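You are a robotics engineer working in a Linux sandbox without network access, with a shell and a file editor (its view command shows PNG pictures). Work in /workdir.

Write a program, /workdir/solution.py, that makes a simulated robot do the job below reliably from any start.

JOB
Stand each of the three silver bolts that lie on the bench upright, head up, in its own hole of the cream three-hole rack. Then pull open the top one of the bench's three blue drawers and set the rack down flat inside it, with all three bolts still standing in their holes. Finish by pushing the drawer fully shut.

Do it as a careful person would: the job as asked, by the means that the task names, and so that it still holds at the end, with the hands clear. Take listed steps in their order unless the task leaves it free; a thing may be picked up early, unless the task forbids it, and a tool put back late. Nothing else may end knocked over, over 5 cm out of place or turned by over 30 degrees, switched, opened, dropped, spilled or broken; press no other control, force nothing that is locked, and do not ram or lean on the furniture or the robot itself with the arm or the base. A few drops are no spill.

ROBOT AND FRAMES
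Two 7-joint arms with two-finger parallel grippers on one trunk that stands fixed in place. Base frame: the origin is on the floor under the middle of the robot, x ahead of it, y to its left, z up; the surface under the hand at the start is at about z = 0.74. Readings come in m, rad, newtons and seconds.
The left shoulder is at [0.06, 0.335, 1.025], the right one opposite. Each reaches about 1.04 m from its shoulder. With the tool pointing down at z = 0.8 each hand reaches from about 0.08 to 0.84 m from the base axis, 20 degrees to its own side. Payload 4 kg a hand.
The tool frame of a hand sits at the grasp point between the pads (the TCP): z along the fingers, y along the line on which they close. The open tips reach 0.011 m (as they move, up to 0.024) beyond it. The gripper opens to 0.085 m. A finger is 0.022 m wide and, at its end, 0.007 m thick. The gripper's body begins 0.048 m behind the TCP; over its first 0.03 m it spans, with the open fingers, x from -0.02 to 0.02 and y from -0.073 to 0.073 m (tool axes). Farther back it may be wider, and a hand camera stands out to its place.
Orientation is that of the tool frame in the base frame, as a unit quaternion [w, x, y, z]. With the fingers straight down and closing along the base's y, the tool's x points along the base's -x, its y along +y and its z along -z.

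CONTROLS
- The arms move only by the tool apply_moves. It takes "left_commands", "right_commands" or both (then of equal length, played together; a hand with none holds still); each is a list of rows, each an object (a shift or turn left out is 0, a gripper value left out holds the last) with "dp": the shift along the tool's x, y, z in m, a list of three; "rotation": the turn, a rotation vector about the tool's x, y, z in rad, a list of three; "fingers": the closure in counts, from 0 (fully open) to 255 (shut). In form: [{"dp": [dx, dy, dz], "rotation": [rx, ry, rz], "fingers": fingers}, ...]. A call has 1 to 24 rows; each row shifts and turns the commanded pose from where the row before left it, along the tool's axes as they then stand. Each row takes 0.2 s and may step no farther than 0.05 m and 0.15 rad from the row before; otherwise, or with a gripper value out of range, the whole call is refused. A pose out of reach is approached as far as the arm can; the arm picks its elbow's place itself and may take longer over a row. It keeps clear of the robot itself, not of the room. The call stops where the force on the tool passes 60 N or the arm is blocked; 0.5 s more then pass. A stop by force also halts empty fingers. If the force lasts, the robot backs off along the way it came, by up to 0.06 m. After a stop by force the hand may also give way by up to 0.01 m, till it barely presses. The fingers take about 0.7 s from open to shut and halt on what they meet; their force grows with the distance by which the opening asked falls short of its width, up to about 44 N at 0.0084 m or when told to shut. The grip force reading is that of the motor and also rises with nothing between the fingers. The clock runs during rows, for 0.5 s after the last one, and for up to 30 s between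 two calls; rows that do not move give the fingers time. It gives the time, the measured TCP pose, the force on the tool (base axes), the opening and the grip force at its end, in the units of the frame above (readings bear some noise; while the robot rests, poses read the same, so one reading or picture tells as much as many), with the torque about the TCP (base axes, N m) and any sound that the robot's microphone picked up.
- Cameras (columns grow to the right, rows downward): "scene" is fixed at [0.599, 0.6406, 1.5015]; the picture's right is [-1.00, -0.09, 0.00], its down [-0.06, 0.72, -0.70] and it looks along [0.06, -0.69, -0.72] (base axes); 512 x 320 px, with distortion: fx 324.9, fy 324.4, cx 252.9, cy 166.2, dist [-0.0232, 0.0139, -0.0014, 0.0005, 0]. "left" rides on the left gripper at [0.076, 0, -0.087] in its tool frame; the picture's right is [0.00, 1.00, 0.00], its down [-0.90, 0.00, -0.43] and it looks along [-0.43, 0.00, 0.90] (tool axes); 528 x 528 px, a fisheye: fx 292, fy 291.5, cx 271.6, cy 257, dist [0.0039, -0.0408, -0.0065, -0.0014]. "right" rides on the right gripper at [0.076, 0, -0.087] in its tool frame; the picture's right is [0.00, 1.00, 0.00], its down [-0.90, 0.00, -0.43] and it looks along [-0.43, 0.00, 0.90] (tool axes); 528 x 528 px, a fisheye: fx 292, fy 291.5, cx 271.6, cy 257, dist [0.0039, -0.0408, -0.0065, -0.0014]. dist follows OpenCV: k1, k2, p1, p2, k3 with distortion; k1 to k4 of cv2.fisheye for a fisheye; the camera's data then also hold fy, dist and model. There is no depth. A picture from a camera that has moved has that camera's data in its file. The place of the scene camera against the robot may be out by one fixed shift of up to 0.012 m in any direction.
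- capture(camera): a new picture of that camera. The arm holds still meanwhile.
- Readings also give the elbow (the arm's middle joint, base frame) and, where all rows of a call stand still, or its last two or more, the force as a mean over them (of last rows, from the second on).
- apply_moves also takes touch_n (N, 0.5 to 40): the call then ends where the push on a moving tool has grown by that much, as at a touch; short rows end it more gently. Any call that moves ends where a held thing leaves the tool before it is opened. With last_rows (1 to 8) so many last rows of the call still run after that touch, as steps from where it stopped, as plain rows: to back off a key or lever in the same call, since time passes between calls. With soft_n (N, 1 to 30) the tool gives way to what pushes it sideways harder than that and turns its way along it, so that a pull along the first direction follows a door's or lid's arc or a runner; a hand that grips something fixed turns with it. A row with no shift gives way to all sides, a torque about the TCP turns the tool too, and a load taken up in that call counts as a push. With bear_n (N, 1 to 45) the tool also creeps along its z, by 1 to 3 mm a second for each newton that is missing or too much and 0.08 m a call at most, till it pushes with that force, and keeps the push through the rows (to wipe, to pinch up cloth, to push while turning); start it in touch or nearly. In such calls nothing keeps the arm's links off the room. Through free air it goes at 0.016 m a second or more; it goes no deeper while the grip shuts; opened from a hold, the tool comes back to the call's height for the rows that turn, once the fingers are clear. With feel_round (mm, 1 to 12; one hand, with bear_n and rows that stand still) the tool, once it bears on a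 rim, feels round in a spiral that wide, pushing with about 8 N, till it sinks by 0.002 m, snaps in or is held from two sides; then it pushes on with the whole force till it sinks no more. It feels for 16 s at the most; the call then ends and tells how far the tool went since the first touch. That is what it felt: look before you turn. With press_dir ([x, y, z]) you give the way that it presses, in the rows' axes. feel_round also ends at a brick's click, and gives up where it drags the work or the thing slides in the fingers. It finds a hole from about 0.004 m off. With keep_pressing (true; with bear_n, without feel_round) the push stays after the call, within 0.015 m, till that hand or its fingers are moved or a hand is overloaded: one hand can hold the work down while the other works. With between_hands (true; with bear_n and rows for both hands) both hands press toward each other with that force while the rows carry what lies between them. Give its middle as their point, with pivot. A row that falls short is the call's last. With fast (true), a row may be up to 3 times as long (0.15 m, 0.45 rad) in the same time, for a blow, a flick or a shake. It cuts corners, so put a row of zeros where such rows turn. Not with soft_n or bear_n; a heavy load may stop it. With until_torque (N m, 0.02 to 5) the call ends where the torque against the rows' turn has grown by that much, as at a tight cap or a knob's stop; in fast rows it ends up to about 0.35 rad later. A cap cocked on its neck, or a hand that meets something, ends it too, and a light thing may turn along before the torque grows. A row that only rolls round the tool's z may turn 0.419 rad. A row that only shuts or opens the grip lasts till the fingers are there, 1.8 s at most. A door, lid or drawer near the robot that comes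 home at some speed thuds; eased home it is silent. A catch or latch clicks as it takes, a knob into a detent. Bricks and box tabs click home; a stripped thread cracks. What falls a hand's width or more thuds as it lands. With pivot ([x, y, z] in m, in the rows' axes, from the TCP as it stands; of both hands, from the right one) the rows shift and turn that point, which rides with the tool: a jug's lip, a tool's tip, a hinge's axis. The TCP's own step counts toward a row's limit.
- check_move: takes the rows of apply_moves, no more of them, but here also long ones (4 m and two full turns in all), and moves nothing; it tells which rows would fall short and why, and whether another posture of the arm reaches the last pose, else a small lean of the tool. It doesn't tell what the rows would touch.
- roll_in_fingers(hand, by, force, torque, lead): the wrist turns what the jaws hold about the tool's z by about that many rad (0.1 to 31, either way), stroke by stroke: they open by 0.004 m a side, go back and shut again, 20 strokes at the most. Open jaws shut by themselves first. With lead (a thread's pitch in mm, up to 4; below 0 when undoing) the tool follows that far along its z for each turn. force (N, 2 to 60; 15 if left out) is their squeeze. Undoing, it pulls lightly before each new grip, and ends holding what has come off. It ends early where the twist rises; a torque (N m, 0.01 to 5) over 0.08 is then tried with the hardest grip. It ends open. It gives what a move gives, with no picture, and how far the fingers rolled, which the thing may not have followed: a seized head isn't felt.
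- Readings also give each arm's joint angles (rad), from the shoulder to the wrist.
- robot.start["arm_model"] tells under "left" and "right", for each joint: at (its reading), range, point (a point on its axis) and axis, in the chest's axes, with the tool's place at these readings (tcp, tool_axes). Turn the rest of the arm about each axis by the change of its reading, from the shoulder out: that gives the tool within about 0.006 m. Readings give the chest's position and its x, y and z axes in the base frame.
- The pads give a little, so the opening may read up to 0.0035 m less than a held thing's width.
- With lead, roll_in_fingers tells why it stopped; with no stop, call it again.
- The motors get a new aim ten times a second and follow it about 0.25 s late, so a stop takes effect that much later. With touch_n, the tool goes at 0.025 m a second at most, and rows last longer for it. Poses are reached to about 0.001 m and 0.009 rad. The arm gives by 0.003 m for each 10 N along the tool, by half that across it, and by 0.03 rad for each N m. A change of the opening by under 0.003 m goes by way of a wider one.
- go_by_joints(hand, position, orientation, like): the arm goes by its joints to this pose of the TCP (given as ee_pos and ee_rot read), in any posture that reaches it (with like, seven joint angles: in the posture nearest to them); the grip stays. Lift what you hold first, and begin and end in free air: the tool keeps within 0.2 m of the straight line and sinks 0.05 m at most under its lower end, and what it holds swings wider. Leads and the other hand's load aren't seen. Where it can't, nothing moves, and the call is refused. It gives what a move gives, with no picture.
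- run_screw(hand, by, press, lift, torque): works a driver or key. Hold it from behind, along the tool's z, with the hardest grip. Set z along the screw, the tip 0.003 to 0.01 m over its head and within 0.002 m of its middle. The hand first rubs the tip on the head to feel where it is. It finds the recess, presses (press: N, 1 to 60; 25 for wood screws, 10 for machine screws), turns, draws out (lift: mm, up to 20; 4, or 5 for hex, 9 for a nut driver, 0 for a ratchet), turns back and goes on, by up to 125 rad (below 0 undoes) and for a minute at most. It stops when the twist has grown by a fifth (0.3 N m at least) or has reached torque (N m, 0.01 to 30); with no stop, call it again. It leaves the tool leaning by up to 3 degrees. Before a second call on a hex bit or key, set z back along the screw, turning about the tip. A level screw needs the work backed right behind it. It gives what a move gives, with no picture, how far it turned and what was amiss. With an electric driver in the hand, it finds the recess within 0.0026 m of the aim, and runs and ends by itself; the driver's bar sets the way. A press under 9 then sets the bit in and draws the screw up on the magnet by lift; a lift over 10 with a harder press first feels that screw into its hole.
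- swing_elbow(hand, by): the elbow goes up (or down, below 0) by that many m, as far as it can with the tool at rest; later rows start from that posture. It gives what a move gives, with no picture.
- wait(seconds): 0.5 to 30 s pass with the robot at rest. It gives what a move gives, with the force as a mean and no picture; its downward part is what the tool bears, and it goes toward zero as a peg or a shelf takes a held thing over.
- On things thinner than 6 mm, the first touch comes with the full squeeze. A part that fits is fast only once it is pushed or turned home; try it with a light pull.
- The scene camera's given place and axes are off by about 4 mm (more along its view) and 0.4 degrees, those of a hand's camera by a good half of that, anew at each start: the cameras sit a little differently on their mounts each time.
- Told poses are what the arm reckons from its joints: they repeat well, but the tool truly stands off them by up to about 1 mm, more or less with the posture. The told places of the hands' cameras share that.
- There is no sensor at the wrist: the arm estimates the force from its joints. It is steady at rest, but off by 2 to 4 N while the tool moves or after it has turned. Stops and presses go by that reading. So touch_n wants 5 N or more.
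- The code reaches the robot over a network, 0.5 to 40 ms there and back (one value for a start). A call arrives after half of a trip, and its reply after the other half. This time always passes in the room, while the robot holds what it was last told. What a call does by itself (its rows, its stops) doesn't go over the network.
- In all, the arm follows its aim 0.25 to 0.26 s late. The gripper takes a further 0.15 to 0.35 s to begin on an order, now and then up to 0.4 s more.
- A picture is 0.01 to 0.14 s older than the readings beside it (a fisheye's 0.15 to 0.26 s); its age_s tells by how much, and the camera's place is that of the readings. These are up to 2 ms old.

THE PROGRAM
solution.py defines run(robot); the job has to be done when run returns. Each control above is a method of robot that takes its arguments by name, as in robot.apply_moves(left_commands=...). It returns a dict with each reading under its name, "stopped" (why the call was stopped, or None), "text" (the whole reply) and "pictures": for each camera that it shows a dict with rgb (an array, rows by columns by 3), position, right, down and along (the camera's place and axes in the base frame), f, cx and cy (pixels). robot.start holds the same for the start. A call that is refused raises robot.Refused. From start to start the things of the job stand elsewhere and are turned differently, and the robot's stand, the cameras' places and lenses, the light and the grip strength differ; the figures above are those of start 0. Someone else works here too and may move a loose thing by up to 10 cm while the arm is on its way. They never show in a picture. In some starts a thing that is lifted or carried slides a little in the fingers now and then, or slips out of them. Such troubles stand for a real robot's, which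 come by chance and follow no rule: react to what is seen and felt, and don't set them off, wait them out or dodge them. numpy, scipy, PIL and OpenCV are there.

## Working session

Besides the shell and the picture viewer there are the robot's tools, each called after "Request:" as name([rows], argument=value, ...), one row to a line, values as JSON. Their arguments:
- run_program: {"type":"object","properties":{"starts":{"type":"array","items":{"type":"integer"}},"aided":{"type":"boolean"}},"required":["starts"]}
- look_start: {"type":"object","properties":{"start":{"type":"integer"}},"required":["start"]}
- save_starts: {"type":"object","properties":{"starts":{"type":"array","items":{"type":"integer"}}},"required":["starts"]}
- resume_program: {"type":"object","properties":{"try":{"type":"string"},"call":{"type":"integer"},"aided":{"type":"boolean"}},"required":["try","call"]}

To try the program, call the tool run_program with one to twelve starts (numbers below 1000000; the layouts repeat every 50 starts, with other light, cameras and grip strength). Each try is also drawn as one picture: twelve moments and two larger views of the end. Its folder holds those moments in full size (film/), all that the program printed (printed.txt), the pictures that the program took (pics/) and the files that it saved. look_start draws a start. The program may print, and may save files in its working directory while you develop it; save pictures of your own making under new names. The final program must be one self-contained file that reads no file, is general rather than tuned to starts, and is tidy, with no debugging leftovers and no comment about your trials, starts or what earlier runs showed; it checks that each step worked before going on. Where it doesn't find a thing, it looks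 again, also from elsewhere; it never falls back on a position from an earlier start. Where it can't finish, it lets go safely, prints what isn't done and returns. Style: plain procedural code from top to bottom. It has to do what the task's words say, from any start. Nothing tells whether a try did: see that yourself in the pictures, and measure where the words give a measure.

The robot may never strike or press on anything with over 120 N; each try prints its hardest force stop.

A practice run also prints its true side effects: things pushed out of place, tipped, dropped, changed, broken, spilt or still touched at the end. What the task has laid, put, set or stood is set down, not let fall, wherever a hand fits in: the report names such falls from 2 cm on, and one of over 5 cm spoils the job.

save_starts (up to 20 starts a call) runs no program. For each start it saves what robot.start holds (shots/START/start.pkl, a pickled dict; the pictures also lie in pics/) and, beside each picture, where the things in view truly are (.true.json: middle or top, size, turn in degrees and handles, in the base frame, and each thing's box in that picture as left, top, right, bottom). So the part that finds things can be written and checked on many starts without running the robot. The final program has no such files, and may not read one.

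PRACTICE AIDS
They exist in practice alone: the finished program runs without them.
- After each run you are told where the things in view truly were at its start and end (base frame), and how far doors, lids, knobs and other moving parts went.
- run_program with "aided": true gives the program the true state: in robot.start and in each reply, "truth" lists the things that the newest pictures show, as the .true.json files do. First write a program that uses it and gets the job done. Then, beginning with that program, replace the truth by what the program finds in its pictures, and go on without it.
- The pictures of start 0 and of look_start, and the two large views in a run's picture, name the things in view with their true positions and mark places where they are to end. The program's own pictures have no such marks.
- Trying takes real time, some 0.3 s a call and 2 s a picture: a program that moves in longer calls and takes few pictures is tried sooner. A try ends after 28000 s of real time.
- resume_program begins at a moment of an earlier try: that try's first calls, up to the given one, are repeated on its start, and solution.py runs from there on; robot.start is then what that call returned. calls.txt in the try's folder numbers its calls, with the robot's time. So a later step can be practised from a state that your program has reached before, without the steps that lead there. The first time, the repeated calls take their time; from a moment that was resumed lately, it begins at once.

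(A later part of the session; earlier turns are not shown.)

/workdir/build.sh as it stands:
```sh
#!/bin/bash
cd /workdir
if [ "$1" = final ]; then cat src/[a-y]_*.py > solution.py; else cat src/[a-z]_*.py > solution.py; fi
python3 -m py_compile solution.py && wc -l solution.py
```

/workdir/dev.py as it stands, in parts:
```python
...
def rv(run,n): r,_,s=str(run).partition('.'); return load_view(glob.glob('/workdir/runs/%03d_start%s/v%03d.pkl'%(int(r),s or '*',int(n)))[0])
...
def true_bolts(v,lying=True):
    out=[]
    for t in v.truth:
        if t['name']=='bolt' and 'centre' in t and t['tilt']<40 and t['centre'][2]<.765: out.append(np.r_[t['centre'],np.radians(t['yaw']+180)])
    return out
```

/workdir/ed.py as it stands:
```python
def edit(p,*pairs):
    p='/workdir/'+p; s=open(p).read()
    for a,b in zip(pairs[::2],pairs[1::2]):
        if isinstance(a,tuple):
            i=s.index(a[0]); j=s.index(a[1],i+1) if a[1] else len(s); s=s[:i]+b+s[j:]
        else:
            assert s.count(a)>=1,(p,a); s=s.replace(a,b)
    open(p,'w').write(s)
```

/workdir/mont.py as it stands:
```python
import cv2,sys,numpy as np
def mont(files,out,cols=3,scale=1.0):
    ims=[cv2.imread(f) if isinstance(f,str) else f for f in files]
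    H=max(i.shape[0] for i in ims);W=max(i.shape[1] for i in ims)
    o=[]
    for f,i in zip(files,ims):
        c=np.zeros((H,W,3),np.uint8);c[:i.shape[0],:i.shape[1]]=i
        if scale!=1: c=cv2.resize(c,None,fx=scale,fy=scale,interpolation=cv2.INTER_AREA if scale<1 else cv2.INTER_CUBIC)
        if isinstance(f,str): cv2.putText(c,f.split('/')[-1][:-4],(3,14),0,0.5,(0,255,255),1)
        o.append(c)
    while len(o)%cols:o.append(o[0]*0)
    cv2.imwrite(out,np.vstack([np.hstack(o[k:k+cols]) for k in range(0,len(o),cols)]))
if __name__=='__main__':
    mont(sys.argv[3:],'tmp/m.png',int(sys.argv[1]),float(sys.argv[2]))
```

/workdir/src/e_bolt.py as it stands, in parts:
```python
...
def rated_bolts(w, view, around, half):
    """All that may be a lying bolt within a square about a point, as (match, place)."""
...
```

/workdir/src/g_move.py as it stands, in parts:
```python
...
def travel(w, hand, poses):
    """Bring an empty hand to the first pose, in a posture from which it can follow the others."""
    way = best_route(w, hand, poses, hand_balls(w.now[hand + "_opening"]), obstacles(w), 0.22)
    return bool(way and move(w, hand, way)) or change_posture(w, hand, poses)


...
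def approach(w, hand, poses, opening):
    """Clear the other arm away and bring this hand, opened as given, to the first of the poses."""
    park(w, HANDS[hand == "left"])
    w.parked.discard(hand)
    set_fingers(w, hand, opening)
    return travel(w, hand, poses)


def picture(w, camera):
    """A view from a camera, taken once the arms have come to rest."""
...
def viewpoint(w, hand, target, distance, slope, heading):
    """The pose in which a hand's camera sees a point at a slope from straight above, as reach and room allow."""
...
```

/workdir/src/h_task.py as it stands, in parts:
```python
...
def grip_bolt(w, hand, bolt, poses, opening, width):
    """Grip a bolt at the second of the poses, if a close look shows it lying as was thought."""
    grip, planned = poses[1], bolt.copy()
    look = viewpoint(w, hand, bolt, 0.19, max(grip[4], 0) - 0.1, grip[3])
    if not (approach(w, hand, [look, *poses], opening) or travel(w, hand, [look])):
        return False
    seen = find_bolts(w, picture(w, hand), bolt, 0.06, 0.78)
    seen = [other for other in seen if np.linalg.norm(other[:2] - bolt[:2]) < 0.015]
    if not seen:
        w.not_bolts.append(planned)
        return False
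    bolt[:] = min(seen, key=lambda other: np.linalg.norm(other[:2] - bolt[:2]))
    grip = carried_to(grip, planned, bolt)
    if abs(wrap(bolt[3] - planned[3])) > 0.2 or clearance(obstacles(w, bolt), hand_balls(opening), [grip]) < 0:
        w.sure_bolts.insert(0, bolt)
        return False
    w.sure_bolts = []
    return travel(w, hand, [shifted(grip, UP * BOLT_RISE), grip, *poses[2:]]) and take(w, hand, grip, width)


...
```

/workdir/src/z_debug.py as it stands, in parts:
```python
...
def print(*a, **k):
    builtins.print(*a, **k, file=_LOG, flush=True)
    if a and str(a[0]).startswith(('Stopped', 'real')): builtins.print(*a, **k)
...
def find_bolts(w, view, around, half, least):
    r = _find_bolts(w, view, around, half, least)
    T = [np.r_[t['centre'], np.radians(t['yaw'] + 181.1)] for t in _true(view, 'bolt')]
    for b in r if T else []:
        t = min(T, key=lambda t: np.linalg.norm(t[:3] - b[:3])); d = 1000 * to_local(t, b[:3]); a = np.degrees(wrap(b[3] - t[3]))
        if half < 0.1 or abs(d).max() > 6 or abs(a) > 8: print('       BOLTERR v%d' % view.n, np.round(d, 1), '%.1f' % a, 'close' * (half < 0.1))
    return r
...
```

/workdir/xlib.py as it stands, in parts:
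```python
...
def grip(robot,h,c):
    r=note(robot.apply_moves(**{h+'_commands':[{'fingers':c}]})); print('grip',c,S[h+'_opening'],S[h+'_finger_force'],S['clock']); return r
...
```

View /workdir/tmp/m.png

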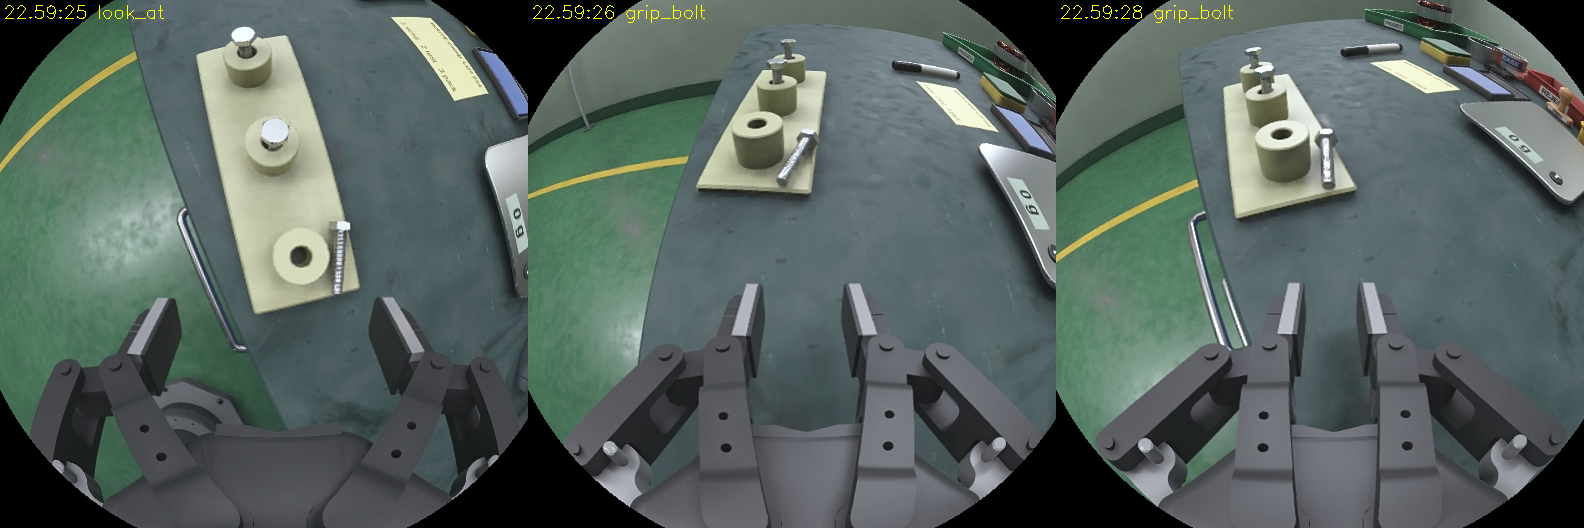

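```bash
cd /workdir && cat dev.py | head -60; sed -n 1,60p src/z_debug.py; cat tmp/t7.py | head -50; grep -n "254\.\|261\." runs/022_start59/calls.txt | head -5 | cut -c1-150
```

```text
import sys,pickle,json,time,glob,os
for f in sorted(glob.glob('/workdir/src/[a-y]_*.py')): exec(compile(open(f).read(),f,'exec'))
if 'hand_pose' not in globals():
    def hand_pose(w,hand):
        return pose_of(w.now[hand+"_ee_pos"],Rotation.from_quat(np.roll(w.now[hand+"_ee_rot"],-1)).as_matrix())
from mont import mont
def start_truth(i):
    T={};B={}
    for c in ['scene','left','right']:
        for t in json.load(open(f'shots/{i}/pics/000_{c}.true.json'))['things']:
            T[t['name']]=t
            if t['name']=='bolt': B[tuple(t['centre'])]=np.r_[t['centre'],np.radians(t['yaw']+180)]
    d=T['top bench drawer'];r=T['rotor rack']
    return np.r_[r['centre'][:2],.74,np.radians(r['yaw']+90)],np.r_[d['handles'][0][:2],0,bearing(-np.array(d['axis']))],list(B.values())
def start_views(i):
    s=pickle.load(open(f'shots/{i}/start.pkl','rb'))
    w=SimpleNamespace(now=s,mount={},mount_quality={h:.5 for h in HANDS})
    for h in HANDS: calibrate(w,make_view(w,h,s['pictures'][h]))
    return w,[make_view(w,c,p) for c,p in s['pictures'].items()]
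def file_view(w,f,opening=0.0853):
    from cam import load
    p=load(f); c=f[:-4].split('_')[-1]
    if c in HANDS:
        A=np.array([p['right'],p['down'],p['along']]).T@np.array([[0,1,0],[-.903,0,-.43],[-.43,0,.903]])
        w.now[c+'_ee_pos']=p['position']-A@[.076,0,-.087]; w.now[c+'_ee_rot']=np.roll(Rotation.from_matrix(A).as_quat(),1); w.now[c+'_opening']=opening
    return make_view(w,c,p)
def load_view(f):
    d=pickle.load(open(f,'rb')); d['rgb']=cv2.imdecode(d['rgb'],1).astype(np.float32)
    d['clear']=np.unpackbits(d['clear'])[:d['rgb'].shape[0]*d['rgb'].shape[1]].reshape(d['rgb'].shape[:2]).astype(np.float32)
    v=SimpleNamespace(**d); v.w=SimpleNamespace(**v.state); v.file=f
    if v.camera in HANDS and hasattr(v,'told_eye') and v.n>1:
        k=(os.path.dirname(f),v.camera)
        if k not in _M:
            v0=load_view(k[0]+'/v%03d.pkl'%HANDS.index(v.camera)); A=axes_of(v0.pose)
            w=SimpleNamespace(mount={v.camera:np.r_[(v0.told_eye-v0.pose[:3])@A,turn_between(A,v0.told_axes)]},mount_quality={v.camera:0}); calibrate(w,mounted(v0,w.mount[v.camera])); _M[k]=w.mount[v.camera]
        v=mounted(v,_M[k])
    return v
_M={}
def all_views(pat='*',tag=None):
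    for f in sorted(glob.glob(f'/workdir/runs/{pat}/v*.pkl')):
        if tag and not set(tag.split())&set(pickle.load(open(f,'rb'))['tag']): continue
        yield load_view(f)
def vid(v): a=v.file.split('/'); return '%d.%s:%d'%(int(a[-2][:3]),a[-2].split('start')[1],v.n)
def rv(run,n): r,_,s=str(run).partition('.'); return load_view(glob.glob('/workdir/runs/%03d_start%s/v%03d.pkl'%(int(r),s or '*',int(n)))[0])
def bgr(v): return np.ascontiguousarray(v.rgb[...,::-1]).astype(np.uint8)
def true_rack(v):
    for t in v.truth:
        if t['name']=='rotor rack' and 'centre' in t: return np.r_[t['centre'][:2],t['centre'][2]-.02,np.radians(t['yaw']+90)]
def true_bolts(v,lying=True):
    out=[]
    for t in v.truth:
        if t['name']=='bolt' and 'centre' in t and t['tilt']<40 and t['centre'][2]<.765: out.append(np.r_[t['centre'],np.radians(t['yaw']+180)])
    return out


# ================================================================ development only
import pickle, time, sys, functools
import builtins
_LOG = open('log.txt', 'w')
def print(*a, **k):
    builtins.print(*a, **k, file=_LOG, flush=True)
    if a and str(a[0]).startswith(('Stopped', 'real')): builtins.print(*a, **k)
DBG = SimpleNamespace(n=0, truth=[], depth=0, w=None)
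def _f(x):
    if isinstance(x, np.ndarray): return '[' + ' '.join('%.4g' % round(v, 4) for v in x.ravel()[:7]) + ']' if x.size <= 7 else '<%s>' % (x.shape,)
    if isinstance(x, (list, tuple)): return '(' + ' '.join(_f(v) for v in (x if len(x) <= 4 else [*x[:1], '..%d..' % len(x), *x[-2:]])) + ')'
    if isinstance(x, SimpleNamespace): return 'v%s' % getattr(x, 'n', '') if hasattr(x, 'rgb') else ''
    if isinstance(x, (float, np.floating)): return '%.4g' % x
    if callable(x) or hasattr(x, '__next__'): return '_'
    return str(x)
def _log(name, before=False):
    f = globals()[name]
    @functools.wraps(f)
    def g(*a, **k):
        if a and isinstance(a[0], SimpleNamespace) and hasattr(a[0], 'now'): DBG.w = a[0]
        head = name + ' ' + ' '.join(_f(x) for x in a) + (' ' + str(k) if k else '')
        if before: print('%6.1f' % DBG.w.now['clock'], ' ' * DBG.depth + '>' + head)
        DBG.depth += 1; t = time.process_time()
        try: r = f(*a, **k)
        finally: DBG.depth -= 1
        extra = ''
        if name == 'set_fingers': extra = str(a[0].now[a[1] + '_opening'])
        if name == 'move':
            w, h = a[:2]
            if r and not k: return r
            extra = ' at %s F %s q %s %s' % (_f(hand_pose(w, h)), w.now[h + '_wrist_force'], np.round(w.now[h + '_joint angles'], 2).tolist(), [l[:150] for l in w.now['text'].split('\n') if not l.startswith(('left_', 'right_', 'chest', 'clock')) and 'joints allow' not in l] + [w.now['stopped']])
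        if time.process_time() - t > 2: extra += ' cpu %.1f' % (time.process_time() - t)
        print('%6.1f' % DBG.w.now['clock'], ' ' * DBG.depth + (('<' + name) if before else head), '->', _f(r), extra)
        return r
    globals()[name] = g
_make_view = make_view
def make_view(w, camera, pic):
    DBG.w = w; v = _make_view(w, camera, pic); v.n = DBG.n; DBG.n += 1
    v.truth = DBG.truth; DBG.seen = _true(v, 'bolt'); v.opening = w.now.get(camera + '_opening')
    fr = sys._getframe(1); v.tag = []
    while fr: v.tag.append(fr.f_code.co_name); fr = fr.f_back
    d = dict(vars(v), rgb=cv2.imencode('.png', pic['rgb'])[1], clear=np.packbits(v.clear > 0), state={k: getattr(w, k) for k in ('bench', 'pulled', 'rack', 'filled', 'bolts', 'mount')}, clock=w.now['clock'])
    pickle.dump(d, open('v%03d.pkl' % v.n, 'wb'))
    return v
def _true(view, name): return [t for t in view.truth if t['name'] == name and 'centre' in t]
_see_rack = see_rack
def see_rack(w, view, *a):
    r = _see_rack(w, view, *a)
    for t in _true(view, 'rotor rack'): print('       RACKERR v%d' % view.n, r, _f(1000 * (w.rack[:2] - t['centre'][:2])), '%.1f' % wrap(np.degrees(w.rack[3]) - t['yaw'] - 90, 180), t['tilt'], t['centre'])
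    return r
_fit_drawer = fit_drawer
def fit_drawer(view, *a):
    r = _fit_drawer(view, *a)
    for t in _true(view, 'top bench drawer'):
        if r is not None: print('       DRAWERERR v%d' % view.n, _f(1000 * to_local(r, t['handles'][0])[:2]), '%.1f' % np.degrees(wrap(r[3] - bearing(-np.array(t['axis'])))), t['now'])
    return r
_find_bolts = find_bolts
def find_bolts(w, view, around, half, least):
import os; os.environ['OMP_NUM_THREADS']=os.environ['OPENBLAS_NUM_THREADS']='1'
exec(open('/workdir/dev.py').read())
cv2.setNumThreads(1)
from multiprocessing import Pool
def crop(v,b,name):
    P=to_base(b,grid(span(.045,.0005),span(.025,.0005),0.002)); im=np.ascontiguousarray(sample(v,v.rgb,P).transpose(1,0,2)[...,::-1]).astype(np.uint8); cv2.putText(im,name,(1,10),0,.36,(0,255,255),1)
    if '-s' in sys.argv:
        P=to_base(b,grid(span(.055,.0005),span(.035,.0005),0.002)); s=steel_map(v.w,v,P,.0005)[0][20:-20,20:-20].T; im=np.vstack([im,np.dstack([s*255]*3).astype(np.uint8)])
    return im
def test(f):
    v=load_view(f); w=v.w; rows=[];fp=[];ims=[]; name=vid(v)
    if v.camera=='scene' or not {'grip_bolt','inspect_rack','survey_bolts'}&set(v.tag) or not v.truth or all(w.filled): return rows,fp,ims
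    t=true_rack(v)
    if t is not None: w.rack=np.r_[t[:3],w.rack[3]+wrap(t[3]-w.rack[3],np.pi)]; w.filled=[any(b['name']=='bolt' and b['tilt']>70 and np.linalg.norm(b['centre']-h)<.012 for b in v.truth) for h in hole_tops(w.rack)]
    T=true_bolts(v); got=[]; close='grip_bolt' in v.tag
    for m,b in rated_bolts(w,v,v.eye,.1 if close else .33):
        t=[t for t in T if np.linalg.norm(t[:2]-b[:2])<.015]
        if t:
            t=t[0]; got.append(id(t)); d=1000*to_local(t,b[:3]); a=np.degrees(wrap(b[3]-t[3]))-1.1; e=to_local(t,v.eye)
            vis=sample(v,v.clear,to_base(t,grid(span(.04,.005),span(.015,.005),0))).mean()>.98
            if vis: rows.append([d[0],d[1],a,m,close,e[0]/e[2],e[1]/e[2]])
            if (vis and m<.85) or (m>.8 and (abs(a)>6 or abs(d[:2]).max()>6)): ims.append((m-close,crop(v,b,name+' %.2f %.0f'%(m,a)+' C'*close)))
        else:
            fp.append(m)
            if m>.72: ims.append((1.6-m,crop(v,b,'FP '+name+' %.2f'%m)))
    for t in T:
        if id(t) not in got and np.linalg.norm(t[:2]-v.eye[:2])<(.07 if close else .22) and sample(v,v.clear,to_base(t,grid(span(.035,.005),span(.01,.005),0))).mean()>.98: ims.append((-2,crop(v,t,'MISS '+name)))
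    return rows,fp,ims
fs=[f for p in sys.argv[1:] for f in sorted(glob.glob(f'/workdir/runs/{p}/v*.pkl'))]
out=Pool(2).map(test,fs,4); R,fp,ims=[sum((o[k] for o in out),[]) for k in range(3)]
R=np.array(R); print(len(R),'flips',(abs(R[:,2])>10).sum(),'bad',len(ims),'fp',np.round(sorted(fp)[-8:],2)); print('match',np.percentile(R[:,3],[0,2,10,50]).round(2),'close',np.percentile(R[R[:,4]>0,3],[0,10,50]).round(2)); R=R[abs(R[:,2])<10]
for k,j in((0,5),(1,6),(2,6)): c=np.polyfit(R[:,j],R[:,k],1); print(k,np.round(c,2),np.std(R[:,k]-np.polyval(c,R[:,j])).round(2),'close max',abs(R[R[:,4]>0,k]).max().round(1))
if ims: mont([i for _,i in sorted(ims,key=lambda e:e[0])[:21 if '-s' in sys.argv else 35]],'tmp/m.png',7,1)
127:127 254.1 s wait
128:128 254.1 s capture
131:131 261.9 s wait
132:132 261.9 s capture
```

```bash
cd /workdir && cat > tmp/t40.py <<'E'
exec(open('/workdir/dev.py').read())
for n in (25,26,28,36,44):
    v=rv('22.59',n); w=v.w
    print(n,[(round(m,2),np.round(b,4).tolist()) for m,b in rated_bolts(w,v,(0.825,-0.067),.06)], true_bolts(v))
E
python3 tmp/t40.py 2>&1 | cut -c1-260; python3 tmp/t7.py '022_*' 2>&1 | head -20
```

```text
25 [(np.float64(0.97), [0.8251, -0.0675, 0.755, 0.3462, 0.07])] []
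26 [(np.float64(0.91), [0.8278, -0.065, 0.755, 0.3332, 0.07]), (np.float64(0.07), [0.782, -0.0725, 0.747, 2.2775, 0.07])] []
28 [(np.float64(0.33), [0.8676, -0.0344, 0.755, 4.3974, 0.07]), (np.float64(0.69), [0.8263, -0.0638, 0.755, 0.2947, 0.07]), (np.float64(0.17), [0.851, -0.0532, 0.755, 0.4891, 0.07])] []
36 [(np.float64(0.69), [0.8236, -0.0635, 0.755, 0.3366, 0.07]), (np.float64(0.47), [0.8693, -0.0357, 0.755, 4.3081, 0.07]), (np.float64(-0.26), [0.781, -0.0704, 0.747, 2.2743, 0.07]), (np.float64(0.09), [0.8512, -0.0548, 0.755, 0.5067, 0.07])] []
44 [(np.float64(0.44), [0.8682, -0.0349, 0.755, 4.3625, 0.07]), (np.float64(0.41), [0.8436, -0.0576, 0.755, 0.3107, 0.07]), (np.float64(-0.29), [0.7809, -0.0705, 0.747, 2.2747, 0.07]), (np.float64(0.62), [0.8702, -0.0236, 0.755, 3.6073, 0.07])] []
174 flips 0 bad 87 fp [0.98 0.98 0.98 0.98 0.98 0.98 0.98 0.99]
match [0.82 0.93 0.96 0.97] close [0.95 0.96 0.97]
0 [-1.65 -0.06] 1.25 close max 2.7
1 [-0.31 -0.32] 1.0 close max 2.0
2 [-0.1  0.1] 0.38 close max 1.0
```

View /workdir/tmp/m.png

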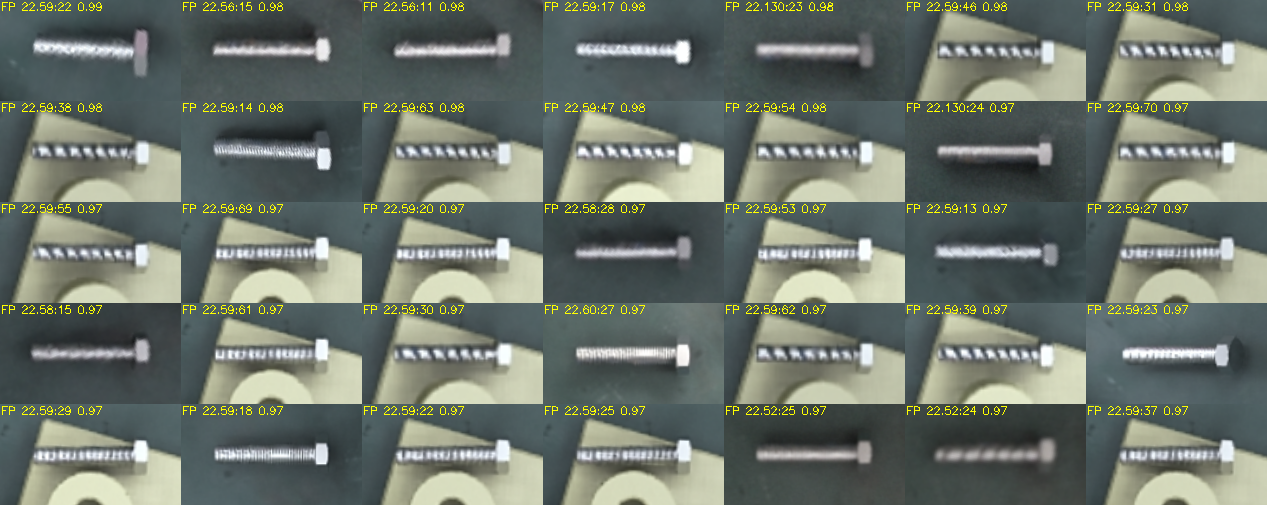

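```bash
cd /workdir && cat > tmp/e.py <<'E'
from ed import edit
edit('src/h_task.py',
'''    look = viewpoint(w, hand, bolt, 0.19, max(grip[4], 0) - 0.1, grip[3])
    if not (approach(w, hand, [look, *poses], opening) or travel(w, hand, [look])):
        return False
    seen = find_bolts(w, picture(w, hand), bolt, 0.06, 0.78)
    seen = [other for other in seen if np.linalg.norm(other[:2] - bolt[:2]) < 0.015]
    if not seen:
        w.not_bolts.append(planned)
        return False
''',
'''    for distance, slope in ((0.19, np.clip(grip[4], 0, 0.55) - 0.1), (0.24, 0.15)):
        look = viewpoint(w, hand, bolt, distance, slope, grip[3])
        if not (approach(w, hand, [look, *poses], opening) or travel(w, hand, [look])):
            return False
        seen = find_bolts(w, picture(w, hand), bolt, 0.06, 0.78)
        seen = [other for other in seen if np.linalg.norm(other[:2] - bolt[:2]) < 0.015]
        if seen:
            break
    else:
        w.not_bolts.append(planned)
        return False
''')
E
PYTHONPATH=. python3 tmp/e.py && ./build.sh && sed -n 60,120p src/z_debug.py
```

```text
1700 solution.py
def find_bolts(w, view, around, half, least):
    r = _find_bolts(w, view, around, half, least)
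    T = [np.r_[t['centre'], np.radians(t['yaw'] + 181.1)] for t in _true(view, 'bolt')]
    for b in r if T else []:
        t = min(T, key=lambda t: np.linalg.norm(t[:3] - b[:3])); d = 1000 * to_local(t, b[:3]); a = np.degrees(wrap(b[3] - t[3]))
        if half < 0.1 or abs(d).max() > 6 or abs(a) > 8: print('       BOLTERR v%d' % view.n, np.round(d, 1), '%.1f' % a, 'close' * (half < 0.1))
    return r
_standing_bolts = standing_bolts
def standing_bolts(view, rack):
    r = _standing_bolts(view, rack)
    t = [any(t['tilt'] > 70 and np.linalg.norm(t['centre'] - h) < 0.012 for t in _true(view, 'bolt')) for h in hole_tops(rack)]
    if view.truth and r != t: print('       STANDERR v%d' % view.n, r, t)
    return r
_sink_bolt = sink_bolt
def sink_bolt(w, hand, over, sunk, *away):
    pose = hand_pose(w, hand)
    for t in DBG.seen:
        c = (t['centre'] - pose[:3]) @ axes_of(pose)
        if np.linalg.norm(c) < 0.045: print('       HELD', _f(np.round(1000 * c, 1)))
    return _sink_bolt(w, hand, over, sunk, *away)
for _n in 'move set_fingers change_posture plan_transfer find_rack spot_drawer fit_drawer see_rack find_bolts standing_bolts sink_bolt take park'.split(): _log(_n)
for _n in 'check_drawer inspect_rack stand_bolt fetch_bolt shift_rack grip_rack slide_drawer carry survey_bolts'.split(): _log(_n, True)
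INJECT = {'bolt': 0, 'rack': 0}
def _inject(robot, name, k):
    if name != 'apply_moves' or 'touch_n' in k: return None
    if not hasattr(DBG, 'rng'): DBG.rng = np.random.default_rng(int(time.time() * 1000) % 100000)
    fr = sys._getframe(2); tag = []
    while fr: tag.append(fr.f_code.co_name); fr = fr.f_back
    (key, rows), = k.items(); op = DBG.w.now[key[:-9] + '_opening']
    if INJECT['bolt'] and 'sink_bolt' in tag[:3] and len(rows) > 2 and 0.006 < op < 0.012 and DBG.rng.random() < 0.6: INJECT['bolt'] -= 1; n = DBG.rng.integers(1, len(rows) + 1)
    elif INJECT['rack'] and 'carry' in tag[:3] and len(rows) > 8 and 0.035 < op < 0.044: INJECT['rack'] -= 1; n = DBG.rng.integers(len(rows) // 3, len(rows) - 2)
    else: return None
    robot.apply_moves(**{key: rows[:n]}); robot.apply_moves(**{key: [{'fingers': int(255 * (1 - (op + 0.02) / WIDE_OPEN))}]})
    r = robot.apply_moves(**{key: [{'fingers': 255}]}); r['stopped'] = 'injected'; print('       INJECTED', r[key[:-9] + '_ee_pos'], op)
    return r
_run = run
def run(robot):
    first = dict(robot.start)
    if first['clock'] > 0:
        first.setdefault('arm_model', ARM)
        first.update(robot.apply_moves(left_commands=[{'fingers': 0}], right_commands=[{'fingers': 0}])); first.update(robot.wait(seconds=1))
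        first['pictures'] = {c: robot.capture(camera=c)['pictures'][c] for c in ('scene', 'left', 'right')}
    class Spy:
        start, Refused = first, robot.Refused
        def __getattr__(self, name):
            def call(**k):
                if DBG.n > 70 and not getattr(DBG, 'cut', 0): DBG.cut = 1; raise RuntimeError('debug cap')
                try: r = _inject(robot, name, k) or getattr(robot, name)(**k)
                except robot.Refused as e: print('       REFUSED', name, e); raise
                DBG.truth = r.get('truth', [])
                for l in r['text'].split('\n'):
                    if any(s in l for s in ('sound', 'hear', 'thud', 'click', 'left the', 'leaves')): print('       NOTE', r.get('clock'), l[:200])
                return r
            return call
    DBG.truth = robot.start.get('truth', [])
    t = time.time(); _run(Spy()); print('real %.0f cpu %.0f' % (time.time() - t, time.process_time()))
    print('.\n' * 0, end='')
ARM = {"left": {"at": [0.04712, 0.58608, -0.61244, 1.33012, 0.33179, 1.3275, 2.48133], "range": [[-3.05433, 3.05433], [-2.19911, 2.19911], [-3.05433, 3.05433], [0.03491, 2.53073], [-3.05433, 3.05433], [-2.04204, 2.04204], [-3.05433, 3.05433]], "point": [[0.06, 0.33, -0.1284], [0.0603, 0.3354, 0.0], [0.1768, 0.3363, 0.1753], [0.2897, 0.3257, 0.3526], [0.4463, 0.1966, 0.3043], [0.5274, 0.1335, 0.2788], [0.5271, 0.1331, 0.1114]], "axis": [[0.0, 0.0, -1.0], [0.047, 0.9989, 0.0], [0.5525, -0.026, 0.8331], [0.5169, 0.7948, -0.318], [0.7667, -0.595, -0.241], [0.6127, 0.7903, -0.0019], [-0.0012, -0.0015, -1.0]], "slides": [False, False, False, False, False, False, False], "tcp": [0.5269, 0.1329, -0.0307], "tool_axes": [[-1.0, -0.0008, 0.0012], [-0.0008, 1.0, -0.0015], [-0.0012, -0.0015, -1.0]]}, "right": {"at": [-0.84299, 0.68103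, -1.56923, 1.63642, 0.6826, 1.51739, 2.3733], "range": [[-3.05433, 3.05433], [-2.19911, 2.19911], [-3.05433, 3.05433], [0.03491, 2.53073], [-3.05433, 3.05433], [-2.04204, 2.04204], [-3.05433, 3.05433]], "point": [[0.06, -0.33, -0.1284], [0.056, -0.3336, 0.0], [0.1393, -0.4367, 0.1635], [0.2241, -0.5319, 0.3309], [0.3706, -0.3836, 0.3241], [0.4466, -0.31, 0.3186], [0.4467, -0.3098, 0.1512]], "axis": [[0.0, 0.0, 1.0], [0.7467, 0.6652, 0.0], [-0.4188, 0.4701, -0.7769], [-0.5157, 0.5812, 0.6296], [-0.7184, -0.6937, 0.0519], [-0.6946, 0.7194, -0.0004], [-0.0013, -0.0007, 1.0]], "slides": [False, False, False, False, False, False, False], "tcp": [0.4469, -0.3097, 0.0091], "tool_axes": [[-1.0, 0.0004, -0.0013], [0.0004, 1.0, 0.0007], [0.0013, 0.0007, -1.0]]}}
```

Request:
resume_program(try="022_start59", call=127, aided=true)

```text
start 59: the program ran to its end; ended at 531 s after 157 calls; force stops 0; side effects: none; picture: runs/023_start59/film.png
truly, at the start (base frame, m): bolt middle [0.577, -0.276, 0.749], turned 45.0 degrees; first rack hole top [0.951, 0.063, 0.748], turned 126.0 degrees; bolt middle [0.563, -0.392, 0.749], turned 99.0 degrees; second rack hole top [0.882, 0.013, 0.748], turned 126.0 degrees; bolt middle [0.844, -0.209, 0.749], turned -2.0 degrees; third rack hole top [0.814, -0.037, 0.748], turned 126.0 degrees; top bench drawer middle [0.892, -0.114, 0.604], slid to 0.0 (shut 0.0, open 0.42); rotor rack middle [0.882, 0.013, 0.76], turned 126.0 degrees; bare stator core middle [0.704, -0.523, 0.76], turned -144.0 degrees; bare stator core middle [0.825, -0.417, 0.76], turned -57.0 degrees; kitchen scale tare button middle [0.897, -0.282, 0.759], slid to -0.0 (shut 0.0, open 0.002); ball bearing middle [0.569, -0.626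, 0.745], turned -1.0 degrees; ball bearing middle [0.64, -0.633, 0.745], turned 131.0 degrees
truly, at the end (base frame, m): top bench drawer middle [0.892, -0.114, 0.604], slid to 0.0 (shut 0.0, open 0.42); ball bearing middle [0.569, -0.626, 0.745], turned -1.0 degrees; end shield middle [0.513, -0.909, 0.755], turned 133.0 degrees; ball bearing middle [0.407, -0.965, 0.745], turned 60.0 degrees; wound stator middle [0.661, -0.803, 0.793], turned -116.0 degrees; ball bearing middle [0.64, -0.633, 0.745], turned 131.0 degrees; tester power switch middle [0.389, -1.075, 0.803], turned to 0.0 degrees (shut 0.0, open 90.0)
truly, parts that move: top bench drawer slides from 0 (shut) to 420 (open) mm: 0 at the start, 0 to 259.9 on the way, 0 at the end; kitchen scale tare button slides from 0 (shut) to 2 (open) mm: -0 at the start, -0 to -0 on the way, -0 at the end; tester power switch turns from 0 (shut) to 90 (open) degrees: 0 at the start, 0 to 0 on the way, 0 at the end; middle bench drawer slides from 0 (shut) to 420 (open) mm: 0 at the start, 0 to 0 on the way, 0 at the end
real 233 cpu 23
```

```bash
cd /workdir && ./ev.sh 23 2>&1 | cut -c1-500; grep -v ' set_fingers\|park\|RACKERR\|see_rack\|inspect_rack' runs/023_start59/log.txt | cut -c1-220 | sed -n 1,50p
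```

```text
59: F F SLIP@v10 F S S in D D B G G D | v24
 256.3 find_rack (v2 v3 v4) (0.6 0 0.74) 1 -> [0.883 0.0134 0.74 0.6327] 
 256.3 spot_drawer (v2 v3 v4) [0.883 0.0134 0.74 0.6327] -> [0.7311 0.0278 0 -0.7848] 
       DRAWERERR v5 [-0.6134 1.082] 0.1 0.0
 269.6 fit_drawer v5 [0.7311 0.0278 0 -0.7848] -> [0.7397 0.0358 0 -0.7836] 
Done: find the rack and the drawer
 274.1  standing_bolts v6 [0.8827 0.0127 0.74 0.6312] -> (False True True) 
 276.3  standing_bolts v7 [0.883 0.0125 0.74 0.6315] -> (False True True) 
 276.3 >survey_bolts  v7 0.85
 276.3  find_bolts  v7 [0.8349 0.0648 1.027] 0.33 0.85 -> ([0.8245 -0.0689 0.755 0.3476 0.07]) 
 276.3 <survey_bolts -> None 
 276.3 >fetch_bolt  [0.8245 -0.0689 0.755 0.3476 0.07] 0.045
 276.3  plan_transfer  [0.8245 -0.0689 0.755 0.3476 0.07] <(5, 4)> _ _ 0.06 -> (right ..5.. [0.6346 -0.2326 0.747 0.2679 0.07] ([0.7981 -0.0881 0.8317 0.7476 1.02 0] ..8.. [0.6067 -0.2496 0.7637 0.6679 1.02 0] [0.6067 -0
       BOLTERR v8 [ 1.2 -0.9  1. ] 0.0 close
 290.3  find_bolts  v8 [0.8245 -0.0689 0.755 0.3476 0.07] 0.06 0.78 -> ([0.8255 -0.0674 0.755 0.3337 0.07]) 
 290.3 <fetch_bolt -> True 
 295.0  standing_bolts v9 [0.8832 0.0132 0.74 0.6316] -> (False True True) 
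 295.0 >survey_bolts  v9 0.85
 295.0  find_bolts  v9 [0.8168 -0.0138 0.9798] 0.33 0.85 -> ([0.8252 -0.0681 0.755 0.3495 0.07]) 
 295.0 <survey_bolts -> None 
 295.0 >fetch_bolt  [0.8255 -0.0674 0.755 0.3337 0.07] 0.045
 295.0  plan_transfer  [0.8255 -0.0674 0.755 0.3337 0.07] <(5, 4)> _ _ 0.06 -> (right ..5.. [0.6358 -0.2314 0.747 0.6696 0.07] ([0.7835 -0.082 0.8317 0.3337 1.02 0] ..8.. [0.601 -0.2589 0.7637 0.6696 1.02 0] [0.601 -0.25
       BOLTERR v10 [ 1.6 -0.1  1. ] 0.7 close
 301.5  find_bolts  v10 [0.8255 -0.0674 0.755 0.3337 0.07] 0.06 0.78 -> ([0.8255 -0.0666 0.755 0.3451 0.07]) 
 305.9   move  right ([0.7837 -0.0816 0.7717 0.3451 1.02 0]) {'touch_n': 7} -> True  at [0.7839 -0.0816 0.7718 0.3435 1.022 0.0081] F [-0.7, 0.5, -2.2] q [0.47, 1.1, 0.24, 1.64, 0.19, -0.62, -0.35] [None]
 307.0  take  right [0.7837 -0.0816 0.7717 0.3451 1.02 0] 0.01 -> True 
 307.0  >carry  right [0.8255 -0.0666 0.755 0.3451 0.07] <(5, 4)> [0.6358 -0.2314 0.747 0.6696 0.07] 0.024 0.06
       NOTE 309.3 stopped in row 4 (right hand): the held thing left the tool; the commanded pose is now the measured one
 309.3   move  right ([0.784 -0.0816 0.8341 0.3417 1.022 0.0114] [0.6926 -0.1701 0.8341 0.5039 1.022 0.0114] [0.6012 -0.2586 0.8341 0.6661 1.022 0.0114] [0.6012 -0.2586 0.7941 0.6661 1.022 0.0114]) 0.03 -> False  at [0.7
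 311.7  <carry -> [0.7831 -0.0842 0.74 0.3524 0.07] 
 311.7 <fetch_bolt -> True 
 316.4  standing_bolts v11 [0.8827 0.0135 0.74 0.6335] -> (False True True) 
 316.4 >survey_bolts  v11 0.85
 316.4  find_bolts  v11 [0.8174 -0.0145 0.9796] 0.33 0.85 -> ([0.8142 -0.0692 0.7546 0.382 0.0875]) 
 316.4 <survey_bolts -> None 
 316.4 >fetch_bolt  [0.8142 -0.0692 0.7546 0.382 0.0875] 0.045
 316.4  plan_transfer  [0.8142 -0.0692 0.7546 0.382 0.0875] <(5, 4)> _ _ 0.06 -> (left ..5.. [0.7175 -0.114 0.747 -4.806 0.07] ([0.8105 -0.06 0.8316 5.094 0.68 0] ..8.. [0.7076 -0.1131 0.7639 -0.0939 0.68 0] [0.7076 -0.1
       BOLTERR v12 [-0.3 -2.5  1.6] -0.2 close
 331.8  find_bolts  v12 [0.8142 -0.0692 0.7546 0.382 0.0875] 0.06 0.78 -> ([0.8146 -0.0704 0.7546 0.3472 0.0875]) 
 336.0   move  left ([0.8112 -0.0611 0.7716 5.06 0.68 0]) {'touch_n': 7} -> True  at [0.811 -0.0609 0.7717 -1.227 0.6827 0.0046] F [0.1, 0.5, -0.4] q [0.29, 1.39, -0.01, 0.48, -0.66, 0.94, 1.24] [None]
 337.8  take  left [0.8112 -0.0611 0.7716 5.06 0.68 0] 0.057 -> True 
 337.8  >carry  left [0.8146 -0.0704 0.7546 0.3472 0.0875] <(5, 4)> [0.7175 -0.114 0.747 -4.806 0.07] 0.078 0.06
 344.9   move  left ([0.7075 -0.1135 0.7603 -6.374 0.6758 -0.0026]) 0.004 {'touch_n': 7} -> True  at [0.7079 -0.1134 0.7634 -0.0864 0.6752 -0.0015] F [-0.6, -0.1, 3.1] q [1.15, 1.31, 0.99, 1.15, -0.93, 0.51, -0.18] [None
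 347.3  <carry -> [0.7175 -0.114 0.747 -4.806 0.07] 
 347.3 <fetch_bolt -> True 
 352.1  standing_bolts v13 [0.881 0.0119 0.74 0.6286] -> (False True True) 
 352.1 >survey_bolts  v13 0.85
 352.1  find_bolts  v13 [0.8306 0.0321 0.9837] 0.33 0.85 -> ([0.7186 -0.1155 0.747 1.512 0.07])  cpu 2.1
 352.1 <survey_bolts -> None  cpu 2.1
 352.1 >stand_bolt  right [0.7186 -0.1155 0.747 1.512 0.07] [0.719 -0.1086 0.7668 1.512 -0.1 0] 0.032
       BOLTERR v14 [-0.2 -1.9  1. ] 2.4 close
```

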